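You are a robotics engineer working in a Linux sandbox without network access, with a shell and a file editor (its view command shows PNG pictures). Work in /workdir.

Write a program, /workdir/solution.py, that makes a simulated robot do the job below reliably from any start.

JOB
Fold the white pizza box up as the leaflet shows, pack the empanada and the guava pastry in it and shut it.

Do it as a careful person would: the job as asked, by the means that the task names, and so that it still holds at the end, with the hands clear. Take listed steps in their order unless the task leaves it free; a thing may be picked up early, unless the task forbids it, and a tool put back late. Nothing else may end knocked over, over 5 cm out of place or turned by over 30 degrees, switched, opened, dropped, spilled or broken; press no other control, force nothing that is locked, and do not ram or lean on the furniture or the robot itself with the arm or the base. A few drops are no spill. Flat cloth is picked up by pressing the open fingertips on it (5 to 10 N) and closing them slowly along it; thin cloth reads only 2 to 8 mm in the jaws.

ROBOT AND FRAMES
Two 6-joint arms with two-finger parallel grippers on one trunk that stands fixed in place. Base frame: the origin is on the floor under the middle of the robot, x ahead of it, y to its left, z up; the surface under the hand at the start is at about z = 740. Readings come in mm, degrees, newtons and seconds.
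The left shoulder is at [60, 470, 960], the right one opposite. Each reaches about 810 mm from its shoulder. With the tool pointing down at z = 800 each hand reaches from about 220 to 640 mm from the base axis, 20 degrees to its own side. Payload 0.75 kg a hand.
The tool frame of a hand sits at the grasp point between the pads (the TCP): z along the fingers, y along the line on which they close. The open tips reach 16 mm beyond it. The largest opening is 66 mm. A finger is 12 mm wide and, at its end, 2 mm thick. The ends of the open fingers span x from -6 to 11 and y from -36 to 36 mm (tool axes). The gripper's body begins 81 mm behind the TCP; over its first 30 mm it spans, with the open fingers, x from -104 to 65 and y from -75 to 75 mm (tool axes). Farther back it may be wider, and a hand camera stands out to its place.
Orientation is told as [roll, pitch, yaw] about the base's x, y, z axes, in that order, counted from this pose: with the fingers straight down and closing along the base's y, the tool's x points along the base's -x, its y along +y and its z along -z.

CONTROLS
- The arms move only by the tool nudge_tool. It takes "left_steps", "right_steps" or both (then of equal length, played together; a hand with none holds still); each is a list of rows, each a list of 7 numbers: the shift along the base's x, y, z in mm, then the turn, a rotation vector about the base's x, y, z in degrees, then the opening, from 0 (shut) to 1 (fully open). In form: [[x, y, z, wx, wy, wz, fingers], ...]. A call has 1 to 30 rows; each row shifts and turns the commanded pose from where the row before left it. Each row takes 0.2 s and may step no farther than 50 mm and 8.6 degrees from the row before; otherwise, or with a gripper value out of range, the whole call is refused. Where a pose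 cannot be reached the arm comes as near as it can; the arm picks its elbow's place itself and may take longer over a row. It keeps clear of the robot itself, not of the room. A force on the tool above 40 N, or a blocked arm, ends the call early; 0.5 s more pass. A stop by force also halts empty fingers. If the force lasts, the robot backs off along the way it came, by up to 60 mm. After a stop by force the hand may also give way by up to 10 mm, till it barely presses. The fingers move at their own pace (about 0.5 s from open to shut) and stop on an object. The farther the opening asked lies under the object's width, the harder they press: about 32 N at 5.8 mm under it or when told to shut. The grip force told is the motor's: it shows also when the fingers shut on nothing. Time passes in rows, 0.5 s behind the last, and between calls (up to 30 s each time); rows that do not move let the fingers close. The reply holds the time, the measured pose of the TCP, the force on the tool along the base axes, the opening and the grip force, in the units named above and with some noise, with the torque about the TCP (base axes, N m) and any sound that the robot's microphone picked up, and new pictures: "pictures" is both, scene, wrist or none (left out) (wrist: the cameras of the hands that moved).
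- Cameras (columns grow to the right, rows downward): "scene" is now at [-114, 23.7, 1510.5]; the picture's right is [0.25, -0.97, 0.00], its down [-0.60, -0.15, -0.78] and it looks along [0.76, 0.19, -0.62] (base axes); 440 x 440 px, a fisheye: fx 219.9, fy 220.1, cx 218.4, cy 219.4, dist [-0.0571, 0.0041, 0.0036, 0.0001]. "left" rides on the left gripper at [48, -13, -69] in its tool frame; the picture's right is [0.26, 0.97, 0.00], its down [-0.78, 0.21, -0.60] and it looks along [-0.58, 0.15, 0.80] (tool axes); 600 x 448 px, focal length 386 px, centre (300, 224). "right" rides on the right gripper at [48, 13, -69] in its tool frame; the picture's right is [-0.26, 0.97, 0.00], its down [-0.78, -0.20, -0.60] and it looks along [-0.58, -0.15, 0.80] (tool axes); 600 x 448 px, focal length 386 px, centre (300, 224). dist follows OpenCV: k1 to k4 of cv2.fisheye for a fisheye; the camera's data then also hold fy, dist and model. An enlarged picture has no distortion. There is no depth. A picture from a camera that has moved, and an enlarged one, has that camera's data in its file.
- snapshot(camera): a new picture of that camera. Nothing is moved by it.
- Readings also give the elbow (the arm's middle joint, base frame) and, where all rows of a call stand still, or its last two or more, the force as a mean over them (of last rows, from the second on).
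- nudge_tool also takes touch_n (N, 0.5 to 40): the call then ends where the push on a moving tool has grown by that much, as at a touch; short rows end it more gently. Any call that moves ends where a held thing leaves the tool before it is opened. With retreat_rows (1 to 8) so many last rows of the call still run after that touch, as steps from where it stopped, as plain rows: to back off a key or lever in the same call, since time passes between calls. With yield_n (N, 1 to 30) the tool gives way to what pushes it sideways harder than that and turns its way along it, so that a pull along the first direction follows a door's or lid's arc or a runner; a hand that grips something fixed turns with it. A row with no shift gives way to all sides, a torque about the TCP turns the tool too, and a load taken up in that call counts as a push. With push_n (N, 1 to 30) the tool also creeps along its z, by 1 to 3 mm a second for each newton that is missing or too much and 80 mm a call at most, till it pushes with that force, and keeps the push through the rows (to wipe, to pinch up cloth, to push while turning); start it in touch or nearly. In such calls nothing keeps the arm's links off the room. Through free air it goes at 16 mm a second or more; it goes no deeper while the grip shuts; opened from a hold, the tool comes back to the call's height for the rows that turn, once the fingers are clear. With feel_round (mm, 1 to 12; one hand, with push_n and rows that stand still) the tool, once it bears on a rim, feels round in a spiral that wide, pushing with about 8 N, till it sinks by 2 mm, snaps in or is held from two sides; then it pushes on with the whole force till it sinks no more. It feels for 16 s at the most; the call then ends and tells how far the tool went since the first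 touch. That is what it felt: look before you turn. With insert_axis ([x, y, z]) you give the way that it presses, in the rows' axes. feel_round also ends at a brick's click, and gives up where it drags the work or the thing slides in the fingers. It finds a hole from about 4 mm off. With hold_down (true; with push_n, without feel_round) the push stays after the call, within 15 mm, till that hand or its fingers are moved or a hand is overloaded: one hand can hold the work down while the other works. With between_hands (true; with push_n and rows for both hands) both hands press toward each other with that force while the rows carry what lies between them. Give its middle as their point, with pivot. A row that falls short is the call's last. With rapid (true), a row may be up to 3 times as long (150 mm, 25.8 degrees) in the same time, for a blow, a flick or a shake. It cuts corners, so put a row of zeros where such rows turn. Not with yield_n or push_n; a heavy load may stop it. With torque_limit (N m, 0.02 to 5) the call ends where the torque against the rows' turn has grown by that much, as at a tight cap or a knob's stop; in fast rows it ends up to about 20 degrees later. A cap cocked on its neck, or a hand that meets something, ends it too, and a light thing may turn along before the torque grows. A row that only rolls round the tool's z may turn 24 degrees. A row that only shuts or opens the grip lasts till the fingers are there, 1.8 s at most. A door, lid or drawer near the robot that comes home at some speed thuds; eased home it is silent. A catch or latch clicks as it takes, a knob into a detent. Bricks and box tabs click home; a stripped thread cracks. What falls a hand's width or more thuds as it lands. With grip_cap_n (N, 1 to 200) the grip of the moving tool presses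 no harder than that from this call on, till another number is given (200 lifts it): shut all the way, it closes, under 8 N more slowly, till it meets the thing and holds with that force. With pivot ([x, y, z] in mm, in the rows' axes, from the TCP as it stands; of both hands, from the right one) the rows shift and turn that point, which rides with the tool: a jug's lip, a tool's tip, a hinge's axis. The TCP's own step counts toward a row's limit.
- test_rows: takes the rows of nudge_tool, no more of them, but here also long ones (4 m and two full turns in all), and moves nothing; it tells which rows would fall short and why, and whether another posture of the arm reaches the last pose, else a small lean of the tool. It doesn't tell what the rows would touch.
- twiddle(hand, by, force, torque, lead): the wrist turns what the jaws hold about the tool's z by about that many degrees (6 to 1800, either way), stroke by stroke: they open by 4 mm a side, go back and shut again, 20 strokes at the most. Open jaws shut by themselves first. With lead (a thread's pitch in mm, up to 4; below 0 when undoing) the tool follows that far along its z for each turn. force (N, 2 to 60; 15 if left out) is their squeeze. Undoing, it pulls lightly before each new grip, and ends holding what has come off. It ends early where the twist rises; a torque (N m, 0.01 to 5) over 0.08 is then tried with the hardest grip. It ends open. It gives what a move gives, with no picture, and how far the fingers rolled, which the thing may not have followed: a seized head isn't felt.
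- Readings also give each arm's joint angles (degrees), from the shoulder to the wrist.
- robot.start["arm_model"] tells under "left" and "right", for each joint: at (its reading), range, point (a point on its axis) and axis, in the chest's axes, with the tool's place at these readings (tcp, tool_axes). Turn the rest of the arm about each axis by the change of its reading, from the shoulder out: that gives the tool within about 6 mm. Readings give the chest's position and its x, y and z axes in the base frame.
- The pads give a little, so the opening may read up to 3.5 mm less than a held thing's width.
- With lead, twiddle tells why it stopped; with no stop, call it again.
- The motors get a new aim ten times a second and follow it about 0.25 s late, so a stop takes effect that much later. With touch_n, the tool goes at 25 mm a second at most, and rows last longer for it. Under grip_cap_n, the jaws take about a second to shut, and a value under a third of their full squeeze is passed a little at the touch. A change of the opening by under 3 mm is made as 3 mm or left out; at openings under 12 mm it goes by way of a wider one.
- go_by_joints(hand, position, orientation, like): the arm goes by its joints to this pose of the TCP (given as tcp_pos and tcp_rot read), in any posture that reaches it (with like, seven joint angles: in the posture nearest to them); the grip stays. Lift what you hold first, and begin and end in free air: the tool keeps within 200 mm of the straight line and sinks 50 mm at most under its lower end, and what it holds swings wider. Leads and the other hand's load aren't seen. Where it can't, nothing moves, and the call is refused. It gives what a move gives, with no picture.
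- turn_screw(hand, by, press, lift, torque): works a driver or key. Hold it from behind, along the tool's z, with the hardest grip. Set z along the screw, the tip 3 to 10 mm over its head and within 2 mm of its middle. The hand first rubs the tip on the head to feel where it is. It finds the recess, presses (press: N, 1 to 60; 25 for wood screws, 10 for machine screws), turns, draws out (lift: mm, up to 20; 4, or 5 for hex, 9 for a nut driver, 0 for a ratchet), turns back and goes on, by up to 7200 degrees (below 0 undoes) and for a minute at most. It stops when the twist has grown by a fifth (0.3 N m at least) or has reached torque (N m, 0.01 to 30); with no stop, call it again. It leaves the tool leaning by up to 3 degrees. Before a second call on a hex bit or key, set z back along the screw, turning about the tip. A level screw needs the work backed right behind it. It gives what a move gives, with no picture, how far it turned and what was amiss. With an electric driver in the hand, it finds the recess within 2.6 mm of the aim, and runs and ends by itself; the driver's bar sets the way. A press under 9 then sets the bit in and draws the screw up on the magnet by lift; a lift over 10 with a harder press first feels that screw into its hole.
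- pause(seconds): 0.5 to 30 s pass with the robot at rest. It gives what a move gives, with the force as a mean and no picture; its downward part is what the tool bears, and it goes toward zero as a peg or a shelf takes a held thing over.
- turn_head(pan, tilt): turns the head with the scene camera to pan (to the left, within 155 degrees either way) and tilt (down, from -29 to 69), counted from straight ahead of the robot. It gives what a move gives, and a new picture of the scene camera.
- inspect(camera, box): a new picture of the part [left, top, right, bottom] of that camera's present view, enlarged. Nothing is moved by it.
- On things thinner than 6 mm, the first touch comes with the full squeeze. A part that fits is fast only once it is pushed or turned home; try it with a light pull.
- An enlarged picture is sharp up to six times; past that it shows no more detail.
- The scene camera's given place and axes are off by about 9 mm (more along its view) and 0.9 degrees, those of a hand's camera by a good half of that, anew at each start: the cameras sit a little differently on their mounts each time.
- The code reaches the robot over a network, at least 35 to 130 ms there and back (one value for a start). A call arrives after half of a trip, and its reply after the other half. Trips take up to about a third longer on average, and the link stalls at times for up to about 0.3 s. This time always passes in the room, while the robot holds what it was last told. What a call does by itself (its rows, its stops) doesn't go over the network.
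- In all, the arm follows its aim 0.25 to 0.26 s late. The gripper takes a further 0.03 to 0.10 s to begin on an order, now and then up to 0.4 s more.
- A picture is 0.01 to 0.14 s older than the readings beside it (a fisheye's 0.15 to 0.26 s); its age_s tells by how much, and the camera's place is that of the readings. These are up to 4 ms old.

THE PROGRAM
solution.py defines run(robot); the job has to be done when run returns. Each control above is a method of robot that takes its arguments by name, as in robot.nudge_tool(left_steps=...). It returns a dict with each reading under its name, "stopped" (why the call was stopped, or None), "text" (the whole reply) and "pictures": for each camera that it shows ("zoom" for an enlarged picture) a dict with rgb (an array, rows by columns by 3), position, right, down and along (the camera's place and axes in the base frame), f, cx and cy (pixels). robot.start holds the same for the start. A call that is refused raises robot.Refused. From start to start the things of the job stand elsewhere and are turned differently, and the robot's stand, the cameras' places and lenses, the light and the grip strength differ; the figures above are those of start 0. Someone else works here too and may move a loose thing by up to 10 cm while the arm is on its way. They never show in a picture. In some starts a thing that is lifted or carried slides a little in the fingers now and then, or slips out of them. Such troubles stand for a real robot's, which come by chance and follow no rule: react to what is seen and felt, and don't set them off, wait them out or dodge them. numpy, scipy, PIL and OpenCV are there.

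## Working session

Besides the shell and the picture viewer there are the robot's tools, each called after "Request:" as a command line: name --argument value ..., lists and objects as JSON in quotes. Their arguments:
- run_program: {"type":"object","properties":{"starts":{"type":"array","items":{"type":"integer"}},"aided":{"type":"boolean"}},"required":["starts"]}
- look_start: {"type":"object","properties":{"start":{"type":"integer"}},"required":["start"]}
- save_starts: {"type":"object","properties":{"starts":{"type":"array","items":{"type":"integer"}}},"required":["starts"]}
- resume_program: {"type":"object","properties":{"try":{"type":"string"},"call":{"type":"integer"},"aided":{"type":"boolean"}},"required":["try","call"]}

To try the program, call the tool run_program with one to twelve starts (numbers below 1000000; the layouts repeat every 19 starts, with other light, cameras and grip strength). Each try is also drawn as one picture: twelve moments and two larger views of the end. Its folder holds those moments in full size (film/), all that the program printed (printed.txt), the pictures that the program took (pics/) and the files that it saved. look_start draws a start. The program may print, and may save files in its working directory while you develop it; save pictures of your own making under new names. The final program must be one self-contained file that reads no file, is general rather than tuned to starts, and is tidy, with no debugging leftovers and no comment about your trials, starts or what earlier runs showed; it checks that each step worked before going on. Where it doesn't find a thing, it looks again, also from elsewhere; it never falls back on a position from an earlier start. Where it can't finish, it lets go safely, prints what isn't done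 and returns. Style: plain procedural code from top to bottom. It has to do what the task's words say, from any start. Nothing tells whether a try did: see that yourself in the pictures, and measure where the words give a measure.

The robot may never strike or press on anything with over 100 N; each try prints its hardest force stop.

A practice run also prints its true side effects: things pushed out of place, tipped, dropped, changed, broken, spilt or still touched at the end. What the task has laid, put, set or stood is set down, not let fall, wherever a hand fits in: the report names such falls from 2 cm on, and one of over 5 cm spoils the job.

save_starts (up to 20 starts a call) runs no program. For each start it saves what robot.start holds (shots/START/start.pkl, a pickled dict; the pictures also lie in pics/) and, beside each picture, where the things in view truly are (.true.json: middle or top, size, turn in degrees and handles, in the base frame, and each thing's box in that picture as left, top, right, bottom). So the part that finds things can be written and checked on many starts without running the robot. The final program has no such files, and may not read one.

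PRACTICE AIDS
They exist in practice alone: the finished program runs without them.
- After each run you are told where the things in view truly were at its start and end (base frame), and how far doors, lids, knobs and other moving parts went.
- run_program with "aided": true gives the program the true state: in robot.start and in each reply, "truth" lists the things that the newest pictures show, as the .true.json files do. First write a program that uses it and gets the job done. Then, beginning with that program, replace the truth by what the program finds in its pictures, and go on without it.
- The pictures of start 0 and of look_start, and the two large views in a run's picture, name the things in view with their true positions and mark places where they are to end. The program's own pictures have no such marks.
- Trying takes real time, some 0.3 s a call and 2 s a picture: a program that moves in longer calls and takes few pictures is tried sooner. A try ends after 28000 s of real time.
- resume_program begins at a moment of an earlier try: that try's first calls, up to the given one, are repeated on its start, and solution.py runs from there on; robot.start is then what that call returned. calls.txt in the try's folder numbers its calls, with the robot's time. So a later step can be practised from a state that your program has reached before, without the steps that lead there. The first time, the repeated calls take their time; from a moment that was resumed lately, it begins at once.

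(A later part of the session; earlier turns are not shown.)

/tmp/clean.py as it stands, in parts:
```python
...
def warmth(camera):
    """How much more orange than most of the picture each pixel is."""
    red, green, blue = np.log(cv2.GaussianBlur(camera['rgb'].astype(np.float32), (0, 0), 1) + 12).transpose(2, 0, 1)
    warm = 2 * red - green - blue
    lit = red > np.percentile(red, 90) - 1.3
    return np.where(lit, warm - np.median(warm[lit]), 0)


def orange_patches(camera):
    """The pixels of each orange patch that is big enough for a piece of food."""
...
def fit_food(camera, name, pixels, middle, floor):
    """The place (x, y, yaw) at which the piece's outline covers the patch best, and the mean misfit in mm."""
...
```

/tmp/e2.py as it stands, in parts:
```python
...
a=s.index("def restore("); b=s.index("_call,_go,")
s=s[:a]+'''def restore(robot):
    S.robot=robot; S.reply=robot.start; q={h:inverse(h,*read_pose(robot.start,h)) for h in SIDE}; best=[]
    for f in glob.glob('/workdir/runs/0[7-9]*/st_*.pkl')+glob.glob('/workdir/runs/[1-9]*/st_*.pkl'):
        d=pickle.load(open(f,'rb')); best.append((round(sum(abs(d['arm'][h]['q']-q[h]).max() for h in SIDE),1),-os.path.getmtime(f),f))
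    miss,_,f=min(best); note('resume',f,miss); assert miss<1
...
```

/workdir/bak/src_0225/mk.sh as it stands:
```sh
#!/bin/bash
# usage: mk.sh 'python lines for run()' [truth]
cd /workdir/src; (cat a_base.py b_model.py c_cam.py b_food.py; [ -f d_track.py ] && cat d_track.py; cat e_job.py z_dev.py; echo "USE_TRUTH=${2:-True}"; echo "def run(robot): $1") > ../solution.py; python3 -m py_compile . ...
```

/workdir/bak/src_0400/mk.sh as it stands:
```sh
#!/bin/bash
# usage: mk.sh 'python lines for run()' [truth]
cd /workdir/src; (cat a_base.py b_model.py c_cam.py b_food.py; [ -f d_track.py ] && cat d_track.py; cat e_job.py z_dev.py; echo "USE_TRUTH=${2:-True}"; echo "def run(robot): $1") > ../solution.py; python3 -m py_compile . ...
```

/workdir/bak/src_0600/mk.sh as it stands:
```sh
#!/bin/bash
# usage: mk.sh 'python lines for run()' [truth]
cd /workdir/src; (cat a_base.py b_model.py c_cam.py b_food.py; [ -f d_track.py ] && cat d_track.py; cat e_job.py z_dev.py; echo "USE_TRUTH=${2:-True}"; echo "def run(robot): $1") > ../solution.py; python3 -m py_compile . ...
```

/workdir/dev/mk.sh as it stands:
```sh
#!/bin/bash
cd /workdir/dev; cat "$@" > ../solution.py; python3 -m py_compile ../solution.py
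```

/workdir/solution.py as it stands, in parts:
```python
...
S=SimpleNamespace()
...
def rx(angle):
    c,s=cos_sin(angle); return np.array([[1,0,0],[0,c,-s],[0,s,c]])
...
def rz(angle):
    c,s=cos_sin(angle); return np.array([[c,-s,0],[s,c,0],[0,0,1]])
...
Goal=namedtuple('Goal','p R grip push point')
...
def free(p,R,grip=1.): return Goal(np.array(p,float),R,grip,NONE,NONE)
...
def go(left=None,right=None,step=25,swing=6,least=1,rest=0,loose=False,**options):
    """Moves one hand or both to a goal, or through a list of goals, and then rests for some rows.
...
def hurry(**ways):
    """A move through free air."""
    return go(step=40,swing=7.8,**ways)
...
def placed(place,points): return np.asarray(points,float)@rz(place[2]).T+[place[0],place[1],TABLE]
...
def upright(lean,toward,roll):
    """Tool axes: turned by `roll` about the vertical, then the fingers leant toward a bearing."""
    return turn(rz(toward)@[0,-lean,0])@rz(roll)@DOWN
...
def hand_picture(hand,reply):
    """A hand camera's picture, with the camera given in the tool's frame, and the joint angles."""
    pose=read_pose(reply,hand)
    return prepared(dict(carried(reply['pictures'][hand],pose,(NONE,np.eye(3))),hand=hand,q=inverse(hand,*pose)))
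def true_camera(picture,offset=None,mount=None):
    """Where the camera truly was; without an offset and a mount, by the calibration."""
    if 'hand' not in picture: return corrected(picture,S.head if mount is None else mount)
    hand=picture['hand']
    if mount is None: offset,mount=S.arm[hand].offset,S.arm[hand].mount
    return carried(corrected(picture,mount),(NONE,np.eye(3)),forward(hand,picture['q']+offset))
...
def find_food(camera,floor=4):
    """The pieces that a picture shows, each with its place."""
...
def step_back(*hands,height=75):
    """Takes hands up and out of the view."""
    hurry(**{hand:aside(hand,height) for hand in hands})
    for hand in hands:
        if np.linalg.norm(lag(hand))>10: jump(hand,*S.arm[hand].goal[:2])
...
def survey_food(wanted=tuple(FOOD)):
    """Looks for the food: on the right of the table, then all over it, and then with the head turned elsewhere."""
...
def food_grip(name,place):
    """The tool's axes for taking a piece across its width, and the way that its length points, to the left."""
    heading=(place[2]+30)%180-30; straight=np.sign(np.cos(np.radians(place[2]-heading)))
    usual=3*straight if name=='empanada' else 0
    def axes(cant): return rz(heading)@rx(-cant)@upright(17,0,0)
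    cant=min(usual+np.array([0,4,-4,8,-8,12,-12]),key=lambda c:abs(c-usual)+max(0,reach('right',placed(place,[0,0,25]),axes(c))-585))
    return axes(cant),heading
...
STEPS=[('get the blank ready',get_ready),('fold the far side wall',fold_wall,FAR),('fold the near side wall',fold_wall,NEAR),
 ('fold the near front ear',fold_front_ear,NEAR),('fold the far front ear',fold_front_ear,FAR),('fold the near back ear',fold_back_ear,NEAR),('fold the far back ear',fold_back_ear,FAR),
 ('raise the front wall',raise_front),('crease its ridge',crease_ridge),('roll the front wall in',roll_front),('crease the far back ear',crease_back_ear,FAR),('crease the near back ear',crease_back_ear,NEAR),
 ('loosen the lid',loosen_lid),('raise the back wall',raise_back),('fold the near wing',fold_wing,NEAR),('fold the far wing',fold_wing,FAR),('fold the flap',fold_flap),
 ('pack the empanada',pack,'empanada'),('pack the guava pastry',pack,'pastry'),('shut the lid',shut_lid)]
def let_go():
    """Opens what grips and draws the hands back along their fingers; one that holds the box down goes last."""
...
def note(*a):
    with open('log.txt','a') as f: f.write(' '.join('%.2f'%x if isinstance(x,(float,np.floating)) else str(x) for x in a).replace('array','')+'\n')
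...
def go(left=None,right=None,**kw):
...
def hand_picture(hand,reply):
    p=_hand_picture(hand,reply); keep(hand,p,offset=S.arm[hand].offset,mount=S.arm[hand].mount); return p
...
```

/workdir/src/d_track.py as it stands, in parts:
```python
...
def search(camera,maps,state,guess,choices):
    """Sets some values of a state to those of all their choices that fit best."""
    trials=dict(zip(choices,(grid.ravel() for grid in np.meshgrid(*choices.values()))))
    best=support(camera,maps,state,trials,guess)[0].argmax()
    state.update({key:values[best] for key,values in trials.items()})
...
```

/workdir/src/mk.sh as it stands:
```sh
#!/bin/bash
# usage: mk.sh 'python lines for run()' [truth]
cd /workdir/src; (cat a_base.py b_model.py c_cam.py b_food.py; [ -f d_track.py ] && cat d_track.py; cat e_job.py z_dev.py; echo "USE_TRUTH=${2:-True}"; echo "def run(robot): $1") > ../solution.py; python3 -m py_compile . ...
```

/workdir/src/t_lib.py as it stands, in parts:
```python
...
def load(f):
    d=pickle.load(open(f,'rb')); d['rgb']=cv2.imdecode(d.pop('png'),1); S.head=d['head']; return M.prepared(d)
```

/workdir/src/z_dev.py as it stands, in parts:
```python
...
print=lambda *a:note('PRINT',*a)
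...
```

```bash
cd /workdir/runs/105_start114; python3 - <<'E'
import pickle,cv2,numpy as np,glob
ims=[]
for f in ['right_244.pkl','right_246.pkl','right_275.pkl','right_293.pkl']:
    d=pickle.load(open(f,'rb')); ims.append(cv2.imdecode(d['png'],1)[...,::-1])
cv2.imwrite('/tmp/a.png',np.vstack([np.hstack(ims[:2]),np.hstack(ims[2:])]))
print(d['things']['empanada'])
E
```

```text
{'name': 'empanada', 'centre': [292.0, -60.0, 751.0], 'size': [110.0, 56.0, 22.0], 'yaw': -69.0, 'tilt': 0, 'foot_top_z': [740.0, 762.0]}
```

View /tmp/a.png

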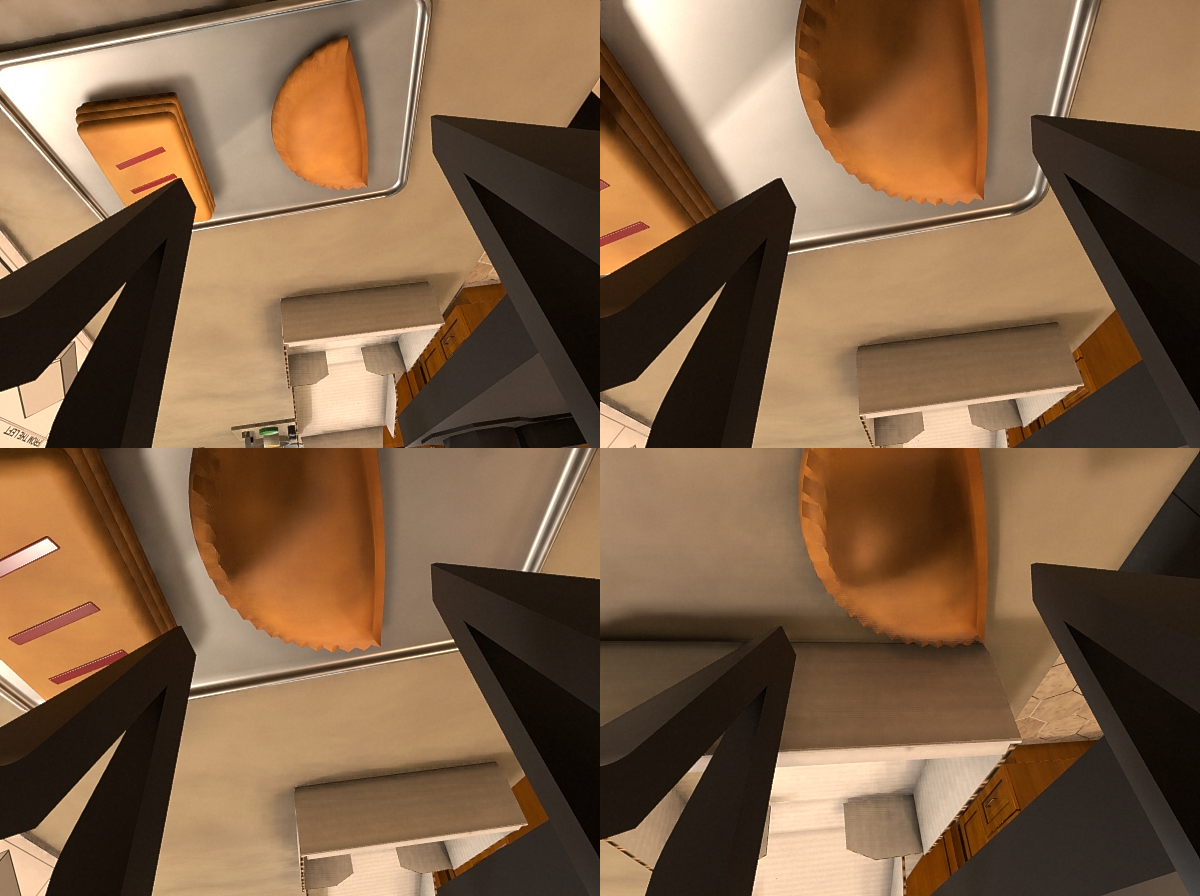

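```bash
cd /workdir/src; cat > x_grip.py <<'E'
def experiment():
    name='empanada'; S.attempt=0
    for cant,dz,force,cap,carry in VARIANTS:
      try:
        place=survey_food((name,))[name]
        R,heading=food_grip(name,place)
        reply=hurry(right=free(placed(place,[0,0,15])-R@[-50,0,135],R),rest=1,pictures='wrist')
        place=find_food(true_camera(hand_picture('right',reply)))[name][0]
        heading=(place[2]+30)%180-30; straight=np.sign(np.cos(np.radians(place[2]-heading)))
        R=rz(heading)@rx(-cant*straight)@upright(17,0,0); low=33*abs(R[2,1])+1.5
        def over(z,opening,force=0,dy=0): return Goal(placed(place,[0,0,z+low])+[0,dy,0]-R@[3.4,0,16],R,opening,np.array([0,0,-force]),np.array([3.4,0,16]))
        note('VARIANT',cant,dz,force,cap,carry)
        go(right=over(40,1))
        go(right=[over(12,1),over(4+dz,1,force)],step=5,rest=1)
        go(right=over(4+dz,0,force),rest=9,grip_cap_n=cap)
        if carry:
            go(right=[over(14+dz,0),over(22+dz,0)],step=8)
            for k in range(carry): go(right=[over(22+dz,0,0,-20),over(22+dz,0,0,20)]*4+[over(22+dz,0)],step=20)
            go(right=[over(12+dz,0),over(4+dz,0,1)],step=8,rest=1)
        go(right=over(5+dz,1),rest=2,grip_cap_n=200)
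        go(right=over(60,1),step=12); step_back('right')
      except Hitch as h: note('HITCH',h); let_go()
    return True
STEPS[1]=('experiment',experiment)
E
./mk.sh "dev_run(robot,0,1,1)" False; cat x_grip.py >> ../solution.py; echo "VARIANTS=[(0,dz,0,5,0) for dz in(0,2,4,7,10)]+[(3,0,1,5,2),(3,0,1,5,2),(3,-2,3,5,2),(3,-2,3,5,2),(8,-2,3,5,2),(8,-2,3,5,2),(0,-2,3,5,2),(0,-2,3,5,2),(12,-2,3,5,2),(3,2,0,5,2),(8,2,0,5,2)]" >> ../solution.py
```

```text
(no output)
```

Request:
run_program --starts '[114,121]' --aided true

```text
start 114: the program ran to its end; ended at 417 s after 200 calls; force stops 0; side effects: none; picture: runs/106_start114/film.png
truly, at the start (base frame, mm): white pizza box middle [483.0, 73.0, 741.0], turned -9.0 degrees; empanada middle [377.0, -240.0, 755.0], turned -78.0 degrees; white pizza box inside top [484.0, 75.0, 743.0], turned -9.0 degrees; guava pastry middle [477.0, -230.0, 755.0], turned -88.0 degrees; white pizza box left side middle [379.0, 90.0, 741.0], turned to 0.0 degrees (shut 90.0, open 0.0); white pizza box left back ear middle [397.0, 199.0, 741.0], turned to 0.0 degrees (shut 90.0, open 0.0); white pizza box left front ear middle [361.0, -21.0, 741.0], turned to -0.0 degrees (shut 90.0, open 0.0); small baking sheet middle [427.0, -235.0, 744.0], turned -84.0 degrees; white pizza box inner wall middle [457.0, -90.0, 741.0], turned to 0.0 degrees (shut 90.0, open 0.0); white pizza box back wall middle [501.0, 183.0, 741.0], turned to -0.0 degrees (shut 90.0, open 0.0); white pizza box wall top middle [461.0, -63.0, 741.0], turned to -0.0 degrees (shut 90.0, open 0.0); white pizza box front wall middle [466.0, -36.0, 741.0], turned to -0.0 degrees (shut 90.0, open 0.0); white pizza box left lid wing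 middle [425.0, 305.0, 741.0], turned to 0.0 degrees (shut 90.0, open 0.0); white pizza box lid middle [518.0, 287.0, 741.0], turned to 0.0 degrees (shut 90.0, open 0.0); white pizza box right side middle [588.0, 56.0, 741.0], turned to 0.0 degrees (shut 90.0, open 0.0); white pizza box right back ear middle [605.0, 165.0, 741.0], turned to 0.0 degrees (shut 90.0, open 0.0)
truly, at the end (base frame, mm): white pizza box middle [366.0, 137.0, 741.0], turned -2.0 degrees; empanada middle [395.0, -233.0, 755.0], turned -72.0 degrees; white pizza box inside top [366.0, 138.0, 743.0], turned -2.0 degrees; guava pastry middle [482.0, -227.0, 755.0], turned -88.0 degrees; small baking sheet middle [434.0, -232.0, 744.0], turned -84.0 degrees; white pizza box lid flap middle [380.0, 453.0, 742.0], turned to 0.0 degrees (shut 90.0, open 0.0); white pizza box lid middle [376.0, 353.0, 741.0], turned to -0.0 degrees (shut 90.0, open 0.0); white pizza box right lid wing middle [471.0, 352.0, 742.0], turned to 0.1 degrees (shut 90.0, open 0.0); white pizza box left lid wing middle [280.0, 360.0, 742.0], turned to 0.1 degrees (shut 90.0, open 0.0); white pizza box back wall middle [371.0, 247.0, 741.0], turned to 0.0 degrees (shut 90.0, open 0.0); white pizza box right back ear middle [476.0, 242.0, 742.0], turned to 0.0 degrees (shut 90.0, open 0.0); white pizza box left back ear middle [266.0, 251.0, 742.0], turned to 0.0 degrees (shut 90.0, open 0.0); sauce lid middle [480.0, 652.0, 754.0], turned -90.0 degrees; white pizza box inner wall middle [359.0, -28.0, 742.0], turned to 0.0 degrees (shut 90.0, open 0.0); drying board middle [485.0, 690.0, 751.0], turned -90.0 degrees; pot divider middle [535.0, 690.0, 766.0], turned -90.0 degrees
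truly, parts that move: white pizza box left side turns from 90 (shut) to 0 (open) degrees: 0 at the start, 0 to 0.1 on the way, 0.1 at the end; white pizza box left back ear turns from 90 (shut) to 0 (open) degrees: 0 at the start, 0 to 0 on the way, 0 at the end; white pizza box left front ear turns from 90 (shut) to 0 (open) degrees: -0 at the start, -0 to 0.1 on the way, 0.1 at the end; white pizza box inner wall turns from 90 (shut) to 0 (open) degrees: 0 at the start, 0 to 0 on the way, 0 at the end; white pizza box back wall turns from 90 (shut) to 0 (open) degrees: -0 at the start, -0.1 to -0 on the way, 0 at the end; white pizza box wall top turns from 90 (shut) to 0 (open) degrees: -0 at the start, -0 to 0.2 on the way, 0.2 at the end; white pizza box front wall turns from 90 (shut) to 0 (open) degrees: -0 at the start, -0 to -0 on the way, -0 at the end; white pizza box left lid wing turns from 90 (shut) to 0 (open) degrees: 0 at the start, 0 to 0.1 on the way, 0.1 at the end

start 121: the program ran to its end; ended at 434 s after 198 calls; force stops 0; side effects: none; picture: runs/106_start121/film.png
truly, at the start (base frame, mm): white pizza box middle [339.0, 181.0, 741.0], turned -19.0 degrees; empanada middle [492.0, -68.0, 755.0], turned 139.0 degrees; white pizza box inside top [339.0, 183.0, 743.0], turned -19.0 degrees; guava pastry middle [418.0, -136.0, 755.0], turned 129.0 degrees; white pizza box back wall middle [375.0, 286.0, 741.0], turned to -0.0 degrees (shut 90.0, open 0.0); white pizza box right back ear middle [474.0, 251.0, 741.0], turned to 0.0 degrees (shut 90.0, open 0.0); white pizza box lid middle [409.0, 386.0, 741.0], turned to 0.0 degrees (shut 90.0, open 0.0); white pizza box left back ear middle [275.0, 320.0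, 741.0], turned to 0.0 degrees (shut 90.0, open 0.0); white pizza box right side middle [439.0, 147.0, 741.0], turned to 0.0 degrees (shut 90.0, open 0.0); white pizza box right lid wing middle [501.0, 358.0, 741.0], turned to 0.0 degrees (shut 90.0, open 0.0); white pizza box left side middle [239.0, 216.0, 741.0], turned to 0.0 degrees (shut 90.0, open 0.0); white pizza box left lid wing middle [320.0, 420.0, 741.0], turned to 0.0 degrees (shut 90.0, open 0.0); white pizza box inner wall middle [285.0, 25.0, 741.0], turned to 0.0 degrees (shut 90.0, open 0.0); white pizza box wall top middle [294.0, 51.0, 741.0], turned to -0.0 degrees (shut 90.0, open 0.0); white pizza box front wall middle [303.0, 77.0, 741.0], turned to -0.0 degrees (shut 90.0, open 0.0); white pizza box lid flap middle [442.0, 481.0, 741.0], turned to 0.0 degrees (shut 90.0, open 0.0)
truly, at the end (base frame, mm): white pizza box middle [340.0, 148.0, 742.0], turned -6.0 degrees; empanada middle [470.0, -82.0, 755.0], turned 120.0 degrees; white pizza box inside top [340.0, 150.0, 743.0], turned -6.0 degrees; guava pastry middle [414.0, -134.0, 755.0], turned 127.0 degrees; white pizza box lid flap middle [376.0, 463.0, 741.0], turned to -0.0 degrees (shut 90.0, open 0.0); white pizza box lid middle [364.0, 363.0, 741.0], turned to 0.0 degrees (shut 90.0, open 0.0); white pizza box right lid wing middle [460.0, 355.0, 742.0], turned to 0.3 degrees (shut 90.0, open 0.0); white pizza box left lid wing middle [270.0, 377.0, 742.0], turned to 0.0 degrees (shut 90.0, open 0.0); white pizza box back wall middle [352.0, 258.0, 742.0], turned to -0.0 degrees (shut 90.0, open 0.0); white pizza box right back ear middle [457.0, 246.0, 742.0], turned to 0.1 degrees (shut 90.0, open 0.0); white pizza box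 left back ear middle [247.0, 269.0, 742.0], turned to 0.1 degrees (shut 90.0, open 0.0); small baking sheet middle [456.0, -97.0, 744.0], turned 133.0 degrees; white pizza box right side middle [445.0, 136.0, 742.0], turned to 0.2 degrees (shut 90.0, open 0.0); pizza box leaflet middle [710.0, 272.0, 873.0], turned -90.0 degrees; white pizza box inner wall middle [321.0, -16.0, 742.0], turned to 0.1 degrees (shut 90.0, open 0.0); white pizza box left side middle [235.0, 160.0, 742.0], turned to 0.0 degrees (shut 90.0, open 0.0)
truly, parts that move: white pizza box back wall turns from 90 (shut) to 0 (open) degrees: -0 at the start, -0 to -0 on the way, -0 at the end; white pizza box right back ear turns from 90 (shut) to 0 (open) degrees: 0 at the start, 0 to 0.1 on the way, 0.1 at the end; white pizza box lid turns from 90 (shut) to 0 (open) degrees: 0 at the start, 0 to 0.1 on the way, 0 at the end; white pizza box left back ear turns from 90 (shut) to 0 (open) degrees: 0 at the start, 0 to 0.1 on the way, 0.1 at the end; white pizza box right side turns from 90 (shut) to 0 (open) degrees: 0 at the start, 0 to 0.2 on the way, 0.2 at the end; white pizza box right lid wing turns from 90 (shut) to 0 (open) degrees: 0 at the start, 0 to 0.3 on the way, 0.3 at the end; white pizza box left side turns from 90 (shut) to 0 (open) degrees: 0 at the start, 0 to 0 on the way, 0 at the end; white pizza box left lid wing turns from 90 (shut) to 0 (open) degrees: 0 at the start, 0 to 0 on the way, 0 at the end
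```

```bash
cd /workdir/runs; cat > /tmp/ex.py <<'E'
import re,sys
for f in sys.argv[1:]:
    print(f); out=[]
    for l in open(f).read().replace('\n     >',' >').split('\n'):
        if l.startswith('VARIANT'): print(*out); out=[l[8:],'::']
        m=re.match(r'\d+ experiment:(\d+) r (-?\d+),(-?\d+),(-?\d+) e \S+ F \S+,(-?\d+) w(\d+)/(\d+)(.*)',l)
        if m and out and int(m[4])<36:
            t=re.search(r'emp=\((-?\d+),(-?\d+),(\d+),(-?\d+)(?:,(\d+))?',m[8])
            out.append(f"z{m[4]}F{m[5]}w{m[6]}/{m[7]}"+(f"[{int(t[3])-int(m[4])-740}t{t[5] or 0}]" if t else ''))
        if l.startswith('HITCH'): out.append('HITCH '+l[6:26])
    print(*out)
E
python3 /tmp/ex.py 106_*/log.txt
```

```text
106_start114/log.txt

0 0 0 5 0 :: z4F4w66/0 z5F-0w55/5[11t0] z8F-6w66/0
0 2 0 5 0 :: z6F4w66/0 z7F-0w55/3[8t0] z9F-6w66/0
0 4 0 5 0 :: z9F4w66/0 z9F-1w54/3 z10F-6w66/0
0 7 0 5 0 :: z10F4w66/0 z16F-1w40/3[-1t0] z11F3w66/0
0 10 0 5 0 :: z13F-7w66/0 z19F-2w32/3[-4t0] z16F3w66/0
3 0 1 5 2 :: z4F4w66/0 z4F0w54/5[11t0] z22F-7w54/5[10t0] z21F-6w54/5 z23F-6w54/5[10t0] z4F4w54/5[11t0] z5F-6w66/0[10t0]
3 0 1 5 2 :: z4F5w66/0 z4F1w54/6 z22F-7w54/6[11t0] z21F-6w54/6[11t0] z22F-6w54/6 z4F3w54/6[11t0] z5F-6w66/0
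3 -2 3 5 2 :: z4F8w66/0 z4F8w55/4[11t0] z21F-7w55/4[11t1] z21F-6w55/4 z21F-5w55/4 z4F7w54/4[11t1] z5F-6w66/0[10t0]
3 -2 3 5 2 :: z4F11w66/0 z4F7w54/6[11t0] z21F-6w54/5[11t0] z20F-6w54/6[11t0] z20F-5w54/5[11t0] z4F6w54/5[11t0] z5F-5w66/0[10t0]
8 -2 3 5 2 :: z7F8w66/0 z6F6w53/3 z24F1w37/0 HITCH stopped in row 3 (ri
8 -2 3 5 2 :: z7F6w66/0 z6F6w53/4 z25F1w29/0[-10t0] HITCH stopped in row 3 (ri
0 -2 3 5 2 :: z3F7w66/0 z2F7w55/5 z20F-8w55/5[12t0] z22F-6w54/4[11t2] z21F-5w54/5 z4F8w55/5[12t2] z4F-7w66/0[11t0]
0 -2 3 5 2 :: z2F6w66/0 z2F7w55/5 z20F-8w54/5[12t0] z21F-6w54/4[12t0] z20F-6w54/4[12t0] z3F3w54/5[12t0] z4F-7w66/0
12 -2 3 5 2 :: z9F6w65/0 z8F4w50/4[7t0] z28F1w29/0[-13t0] HITCH stopped in row 3 (ri
3 2 0 5 2 :: z8F3w66/0 z9F0w53/3[7t2] z26F-1w31/0[-11t0] HITCH stopped in row 3 (ri
8 2 0 5 2 :: z12F4w66/0 z11F1w48/4[4t0] z32F-0w20/0[-17t0] HITCH stopped in row 3 (ri
106_start121/log.txt

0 0 0 5 0 :: z12F2w66/0 z12F2w52/4 z12F1w66/0
0 2 0 5 0 :: z13F1w66/0 z15F4w47/5 z10F0w65/0
0 4 0 5 0 :: z19F2w65/0 z16F6w45/4 z16F1w66/0
0 7 0 5 0 :: z14F2w66/0 z12F3w52/6[3t0] z12F0w66/0
0 10 0 5 0 :: z13F-5w66/0 z19F-1w38/3[-4t0] z19F-1w66/0
3 0 1 5 2 :: z6F8w66/0 z6F3w54/6[9t0] z22F-6w54/6[9t0] z19F-5w54/6[9t0] z21F-5w54/6[9t1] z6F6w54/6[9t0] z6F-2w66/0[9t0]
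3 0 1 5 2 :: z6F7w66/0 z6F2w54/6[9t0] z19F-6w54/6[10t1] z20F-6w54/6 z21F-6w54/6 z6F7w54/6[9t0] z7F-2w66/0
3 -2 3 5 2 :: z6F9w66/0 z5F10w55/6[10t0] z19F-7w55/6[10t0] z19F-5w55/6 z20F-6w55/5 z6F8w55/6[9t1] z6F-2w66/0[9t0]
3 -2 3 5 2 :: z6F9w66/1 z5F10w55/6[10t0] z17F-8w54/6[10t1] z19F-5w54/6[10t1] z19F-5w54/6[9t1] z5F7w55/7[10t0] z6F-2w65/0[9t0]
8 -2 3 5 2 :: z9F9w65/0 z8F10w52/6[8t5] z25F0w29/0[-10t0] HITCH stopped in row 3 (ri
8 -2 3 5 2 :: z9F11w66/1 z8F11w53/4[8t4] z24F0w33/0[-9t0] HITCH stopped in row 3 (ri
0 -2 3 5 2 :: z4F11w65/0 z4F12w55/6 z17F-6w55/6[11t1] z15F-5w55/5[11t1] z15F-5w55/5 z5F8w55/6[10t0] z4F-2w66/0
0 -2 3 5 2 :: z4F10w65/0 z4F10w55/5[11t0] z15F-6w55/4[11t1] z17F-5w55/4[11t1] z16F-5w55/5 z4F8w55/5[11t0] z5F-3w66/0
12 -2 3 5 2 :: z12F12w66/1 z10F8w50/6 z27F0w28/0 HITCH stopped in row 3 (ri
3 2 0 5 2 :: z6F5w66/0 z7F0w55/3[9t0] z21F-7w55/3[9t1] z22F-6w55/4[9t0] z23F-5w55/3 z6F4w55/3[9t0] z6F-3w66/0
8 2 0 5 2 :: z11F6w66/0 z10F0w52/12 z29F0w26/0[-14t0] HITCH stopped in row 3 (ri
```

```bash
cd /workdir/src; cat t_lib.py t_food.py; ls ../runs/105_start121/zoom_2[5-9]*; cat > /tmp/v.py <<'E'
from t_lib import *
import cv2,numpy as np
p=load('/workdir/runs/105_start121/zoom_258.pkl'); S.head=p['head']
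cam=M.true_camera(p); w=M.warmth(cam)
print(M.find_food(cam,2.9))
for px,mid in M.orange_patches(cam): print(len(px),mid,{n:M.fit_food(cam,n,px,mid,2.9) for n in M.FOOD})
cv2.imwrite('/tmp/a.png',np.hstack([p['rgb'][...,::-1],cv2.cvtColor(np.clip(w*200,0,255).astype(np.uint8),cv2.COLOR_GRAY2BGR)]))
E
PYTHONPATH=.:$PYTHONPATH python3 /tmp/v.py
```

```text
import sys,numpy as np,importlib.util,pickle,glob,cv2,os,time
spec=importlib.util.spec_from_file_location('sol','/workdir/solution.py'); M=importlib.util.module_from_spec(spec); spec.loader.exec_module(M)
S=M.S; M.note=lambda *a:None
def load(f):
    d=pickle.load(open(f,'rb')); d['rgb']=cv2.imdecode(d.pop('png'),1); S.head=d['head']; return M.prepared(d)
import sys,json,glob
sys.path.insert(0,'/workdir/dev')
from viz import load,project,montage
exec(open('a_base.py').read()); exec(open('b_food.py').read())
np.set_printoptions(precision=1,suppress=True)
ims=[]
for s in (2,12,13,16,14,17):
    c=load(f'../shots/{s}/pics/000_right.png'); w=warmth(c); T={t['name'].split()[-1]:t for t in json.load(open(f'../shots/{s}/pics/000_right.true.json'))['things']}
    n,L=cv2.connectedComponents(cv2.morphologyEx((w>.25).astype(np.uint8),cv2.MORPH_OPEN,np.ones((3,3))))
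    ext={}
    for k in FOOD:
        b=T[k]['box']; l=L[(b[1]+b[3])//2,(b[0]+b[2])//2]; ext[k]=(np.argwhere(L==l)[:,::-1]@AROUND).max(0)+.5
    def cam(x): R=turn(x[3:]); return dict(c,position=c['position']+x[:3],right=R@c['right'],down=R@c['down'],along=R@c['along'])
    P={k:placed([*T[k]['centre'][:2],T[k]['yaw']],FOOD[k]+[0,0,4]) for k in FOOD}
    f=least_squares(lambda x:np.r_[np.concatenate([(project(cam(x),P[k])@AROUND).max(0)-ext[k] for k in FOOD]),x[:3]/8,x[3:]/3],np.zeros(6))
    print(s,f.x,abs(f.fun).mean(),T['pastry']['size'],T['empanada']['size'])
    im=cv2.resize(c['rgb'],None,fx=3,fy=3,interpolation=cv2.INTER_CUBIC)
    U=[]
    for k in FOOD:
        uv=project(cam(f.x),P[k])*3+1; U+=list(uv); cv2.polylines(im,[cv2.convexHull(uv.astype(np.int32))],True,(0,255,0),1)
    lo=np.maximum(np.min(U,0).astype(int)-20,0); hi=np.max(U,0).astype(int)+20
    ims.append(im[lo[1]:hi[1],lo[0]:hi[0]])
montage(ims,'../pics/m.png',3,500)
../runs/105_start121/zoom_251.pkl
../runs/105_start121/zoom_257.pkl
../runs/105_start121/zoom_258.pkl
../runs/105_start121/zoom_259.pkl
../runs/105_start121/zoom_260.pkl
../runs/105_start121/zoom_261.pkl
../runs/105_start121/zoom_262.pkl
../runs/105_start121/zoom_264.pkl
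../runs/105_start121/zoom_266.pkl
../runs/105_start121/zoom_276.pkl
../runs/105_start121/zoom_277.pkl
../runs/105_start121/zoom_278.pkl
../runs/105_start121/zoom_279.pkl
../runs/105_start121/zoom_281.pkl
../runs/105_start121/zoom_283.pkl
../runs/105_start121/zoom_293.pkl
../runs/105_start121/zoom_294.pkl
../runs/105_start121/zoom_295.pkl
../runs/105_start121/zoom_296.pkl
../runs/105_start121/zoom_298.pkl
{'empanada': (array([360.5,  80.1,  89. ]), 1.7724603800368888)}
8519 [359.2  78.6 755. ] {'pastry': (array([369.3,  77.6, 258.1]), 5.140478597786697), 'empanada': (array([360.5,  80.1,  89. ]), 1.7724603800368888)}
18891 [324.9  82.1 755. ] {'pastry': (array([304.9,  86.3,  88.2]), 17.30045090792607), 'empanada': (array([301.4,  76.4, 107. ]), 17.577982086030218)}
19576 [324.7  82.3 755. ] {'pastry': (array([304.1,  86.4,  89.4]), 17.727181521625557), 'empanada': (array([300.9,  76.2, 107. ]), 17.96868031799691)}
20466 [323.6  82.5 755. ] {'pastry': (array([303.1,  87.5,  96.2]), 18.432597890495483), 'empanada': (array([297.6,  80.3,  98.6]), 18.688015306338787)}
```

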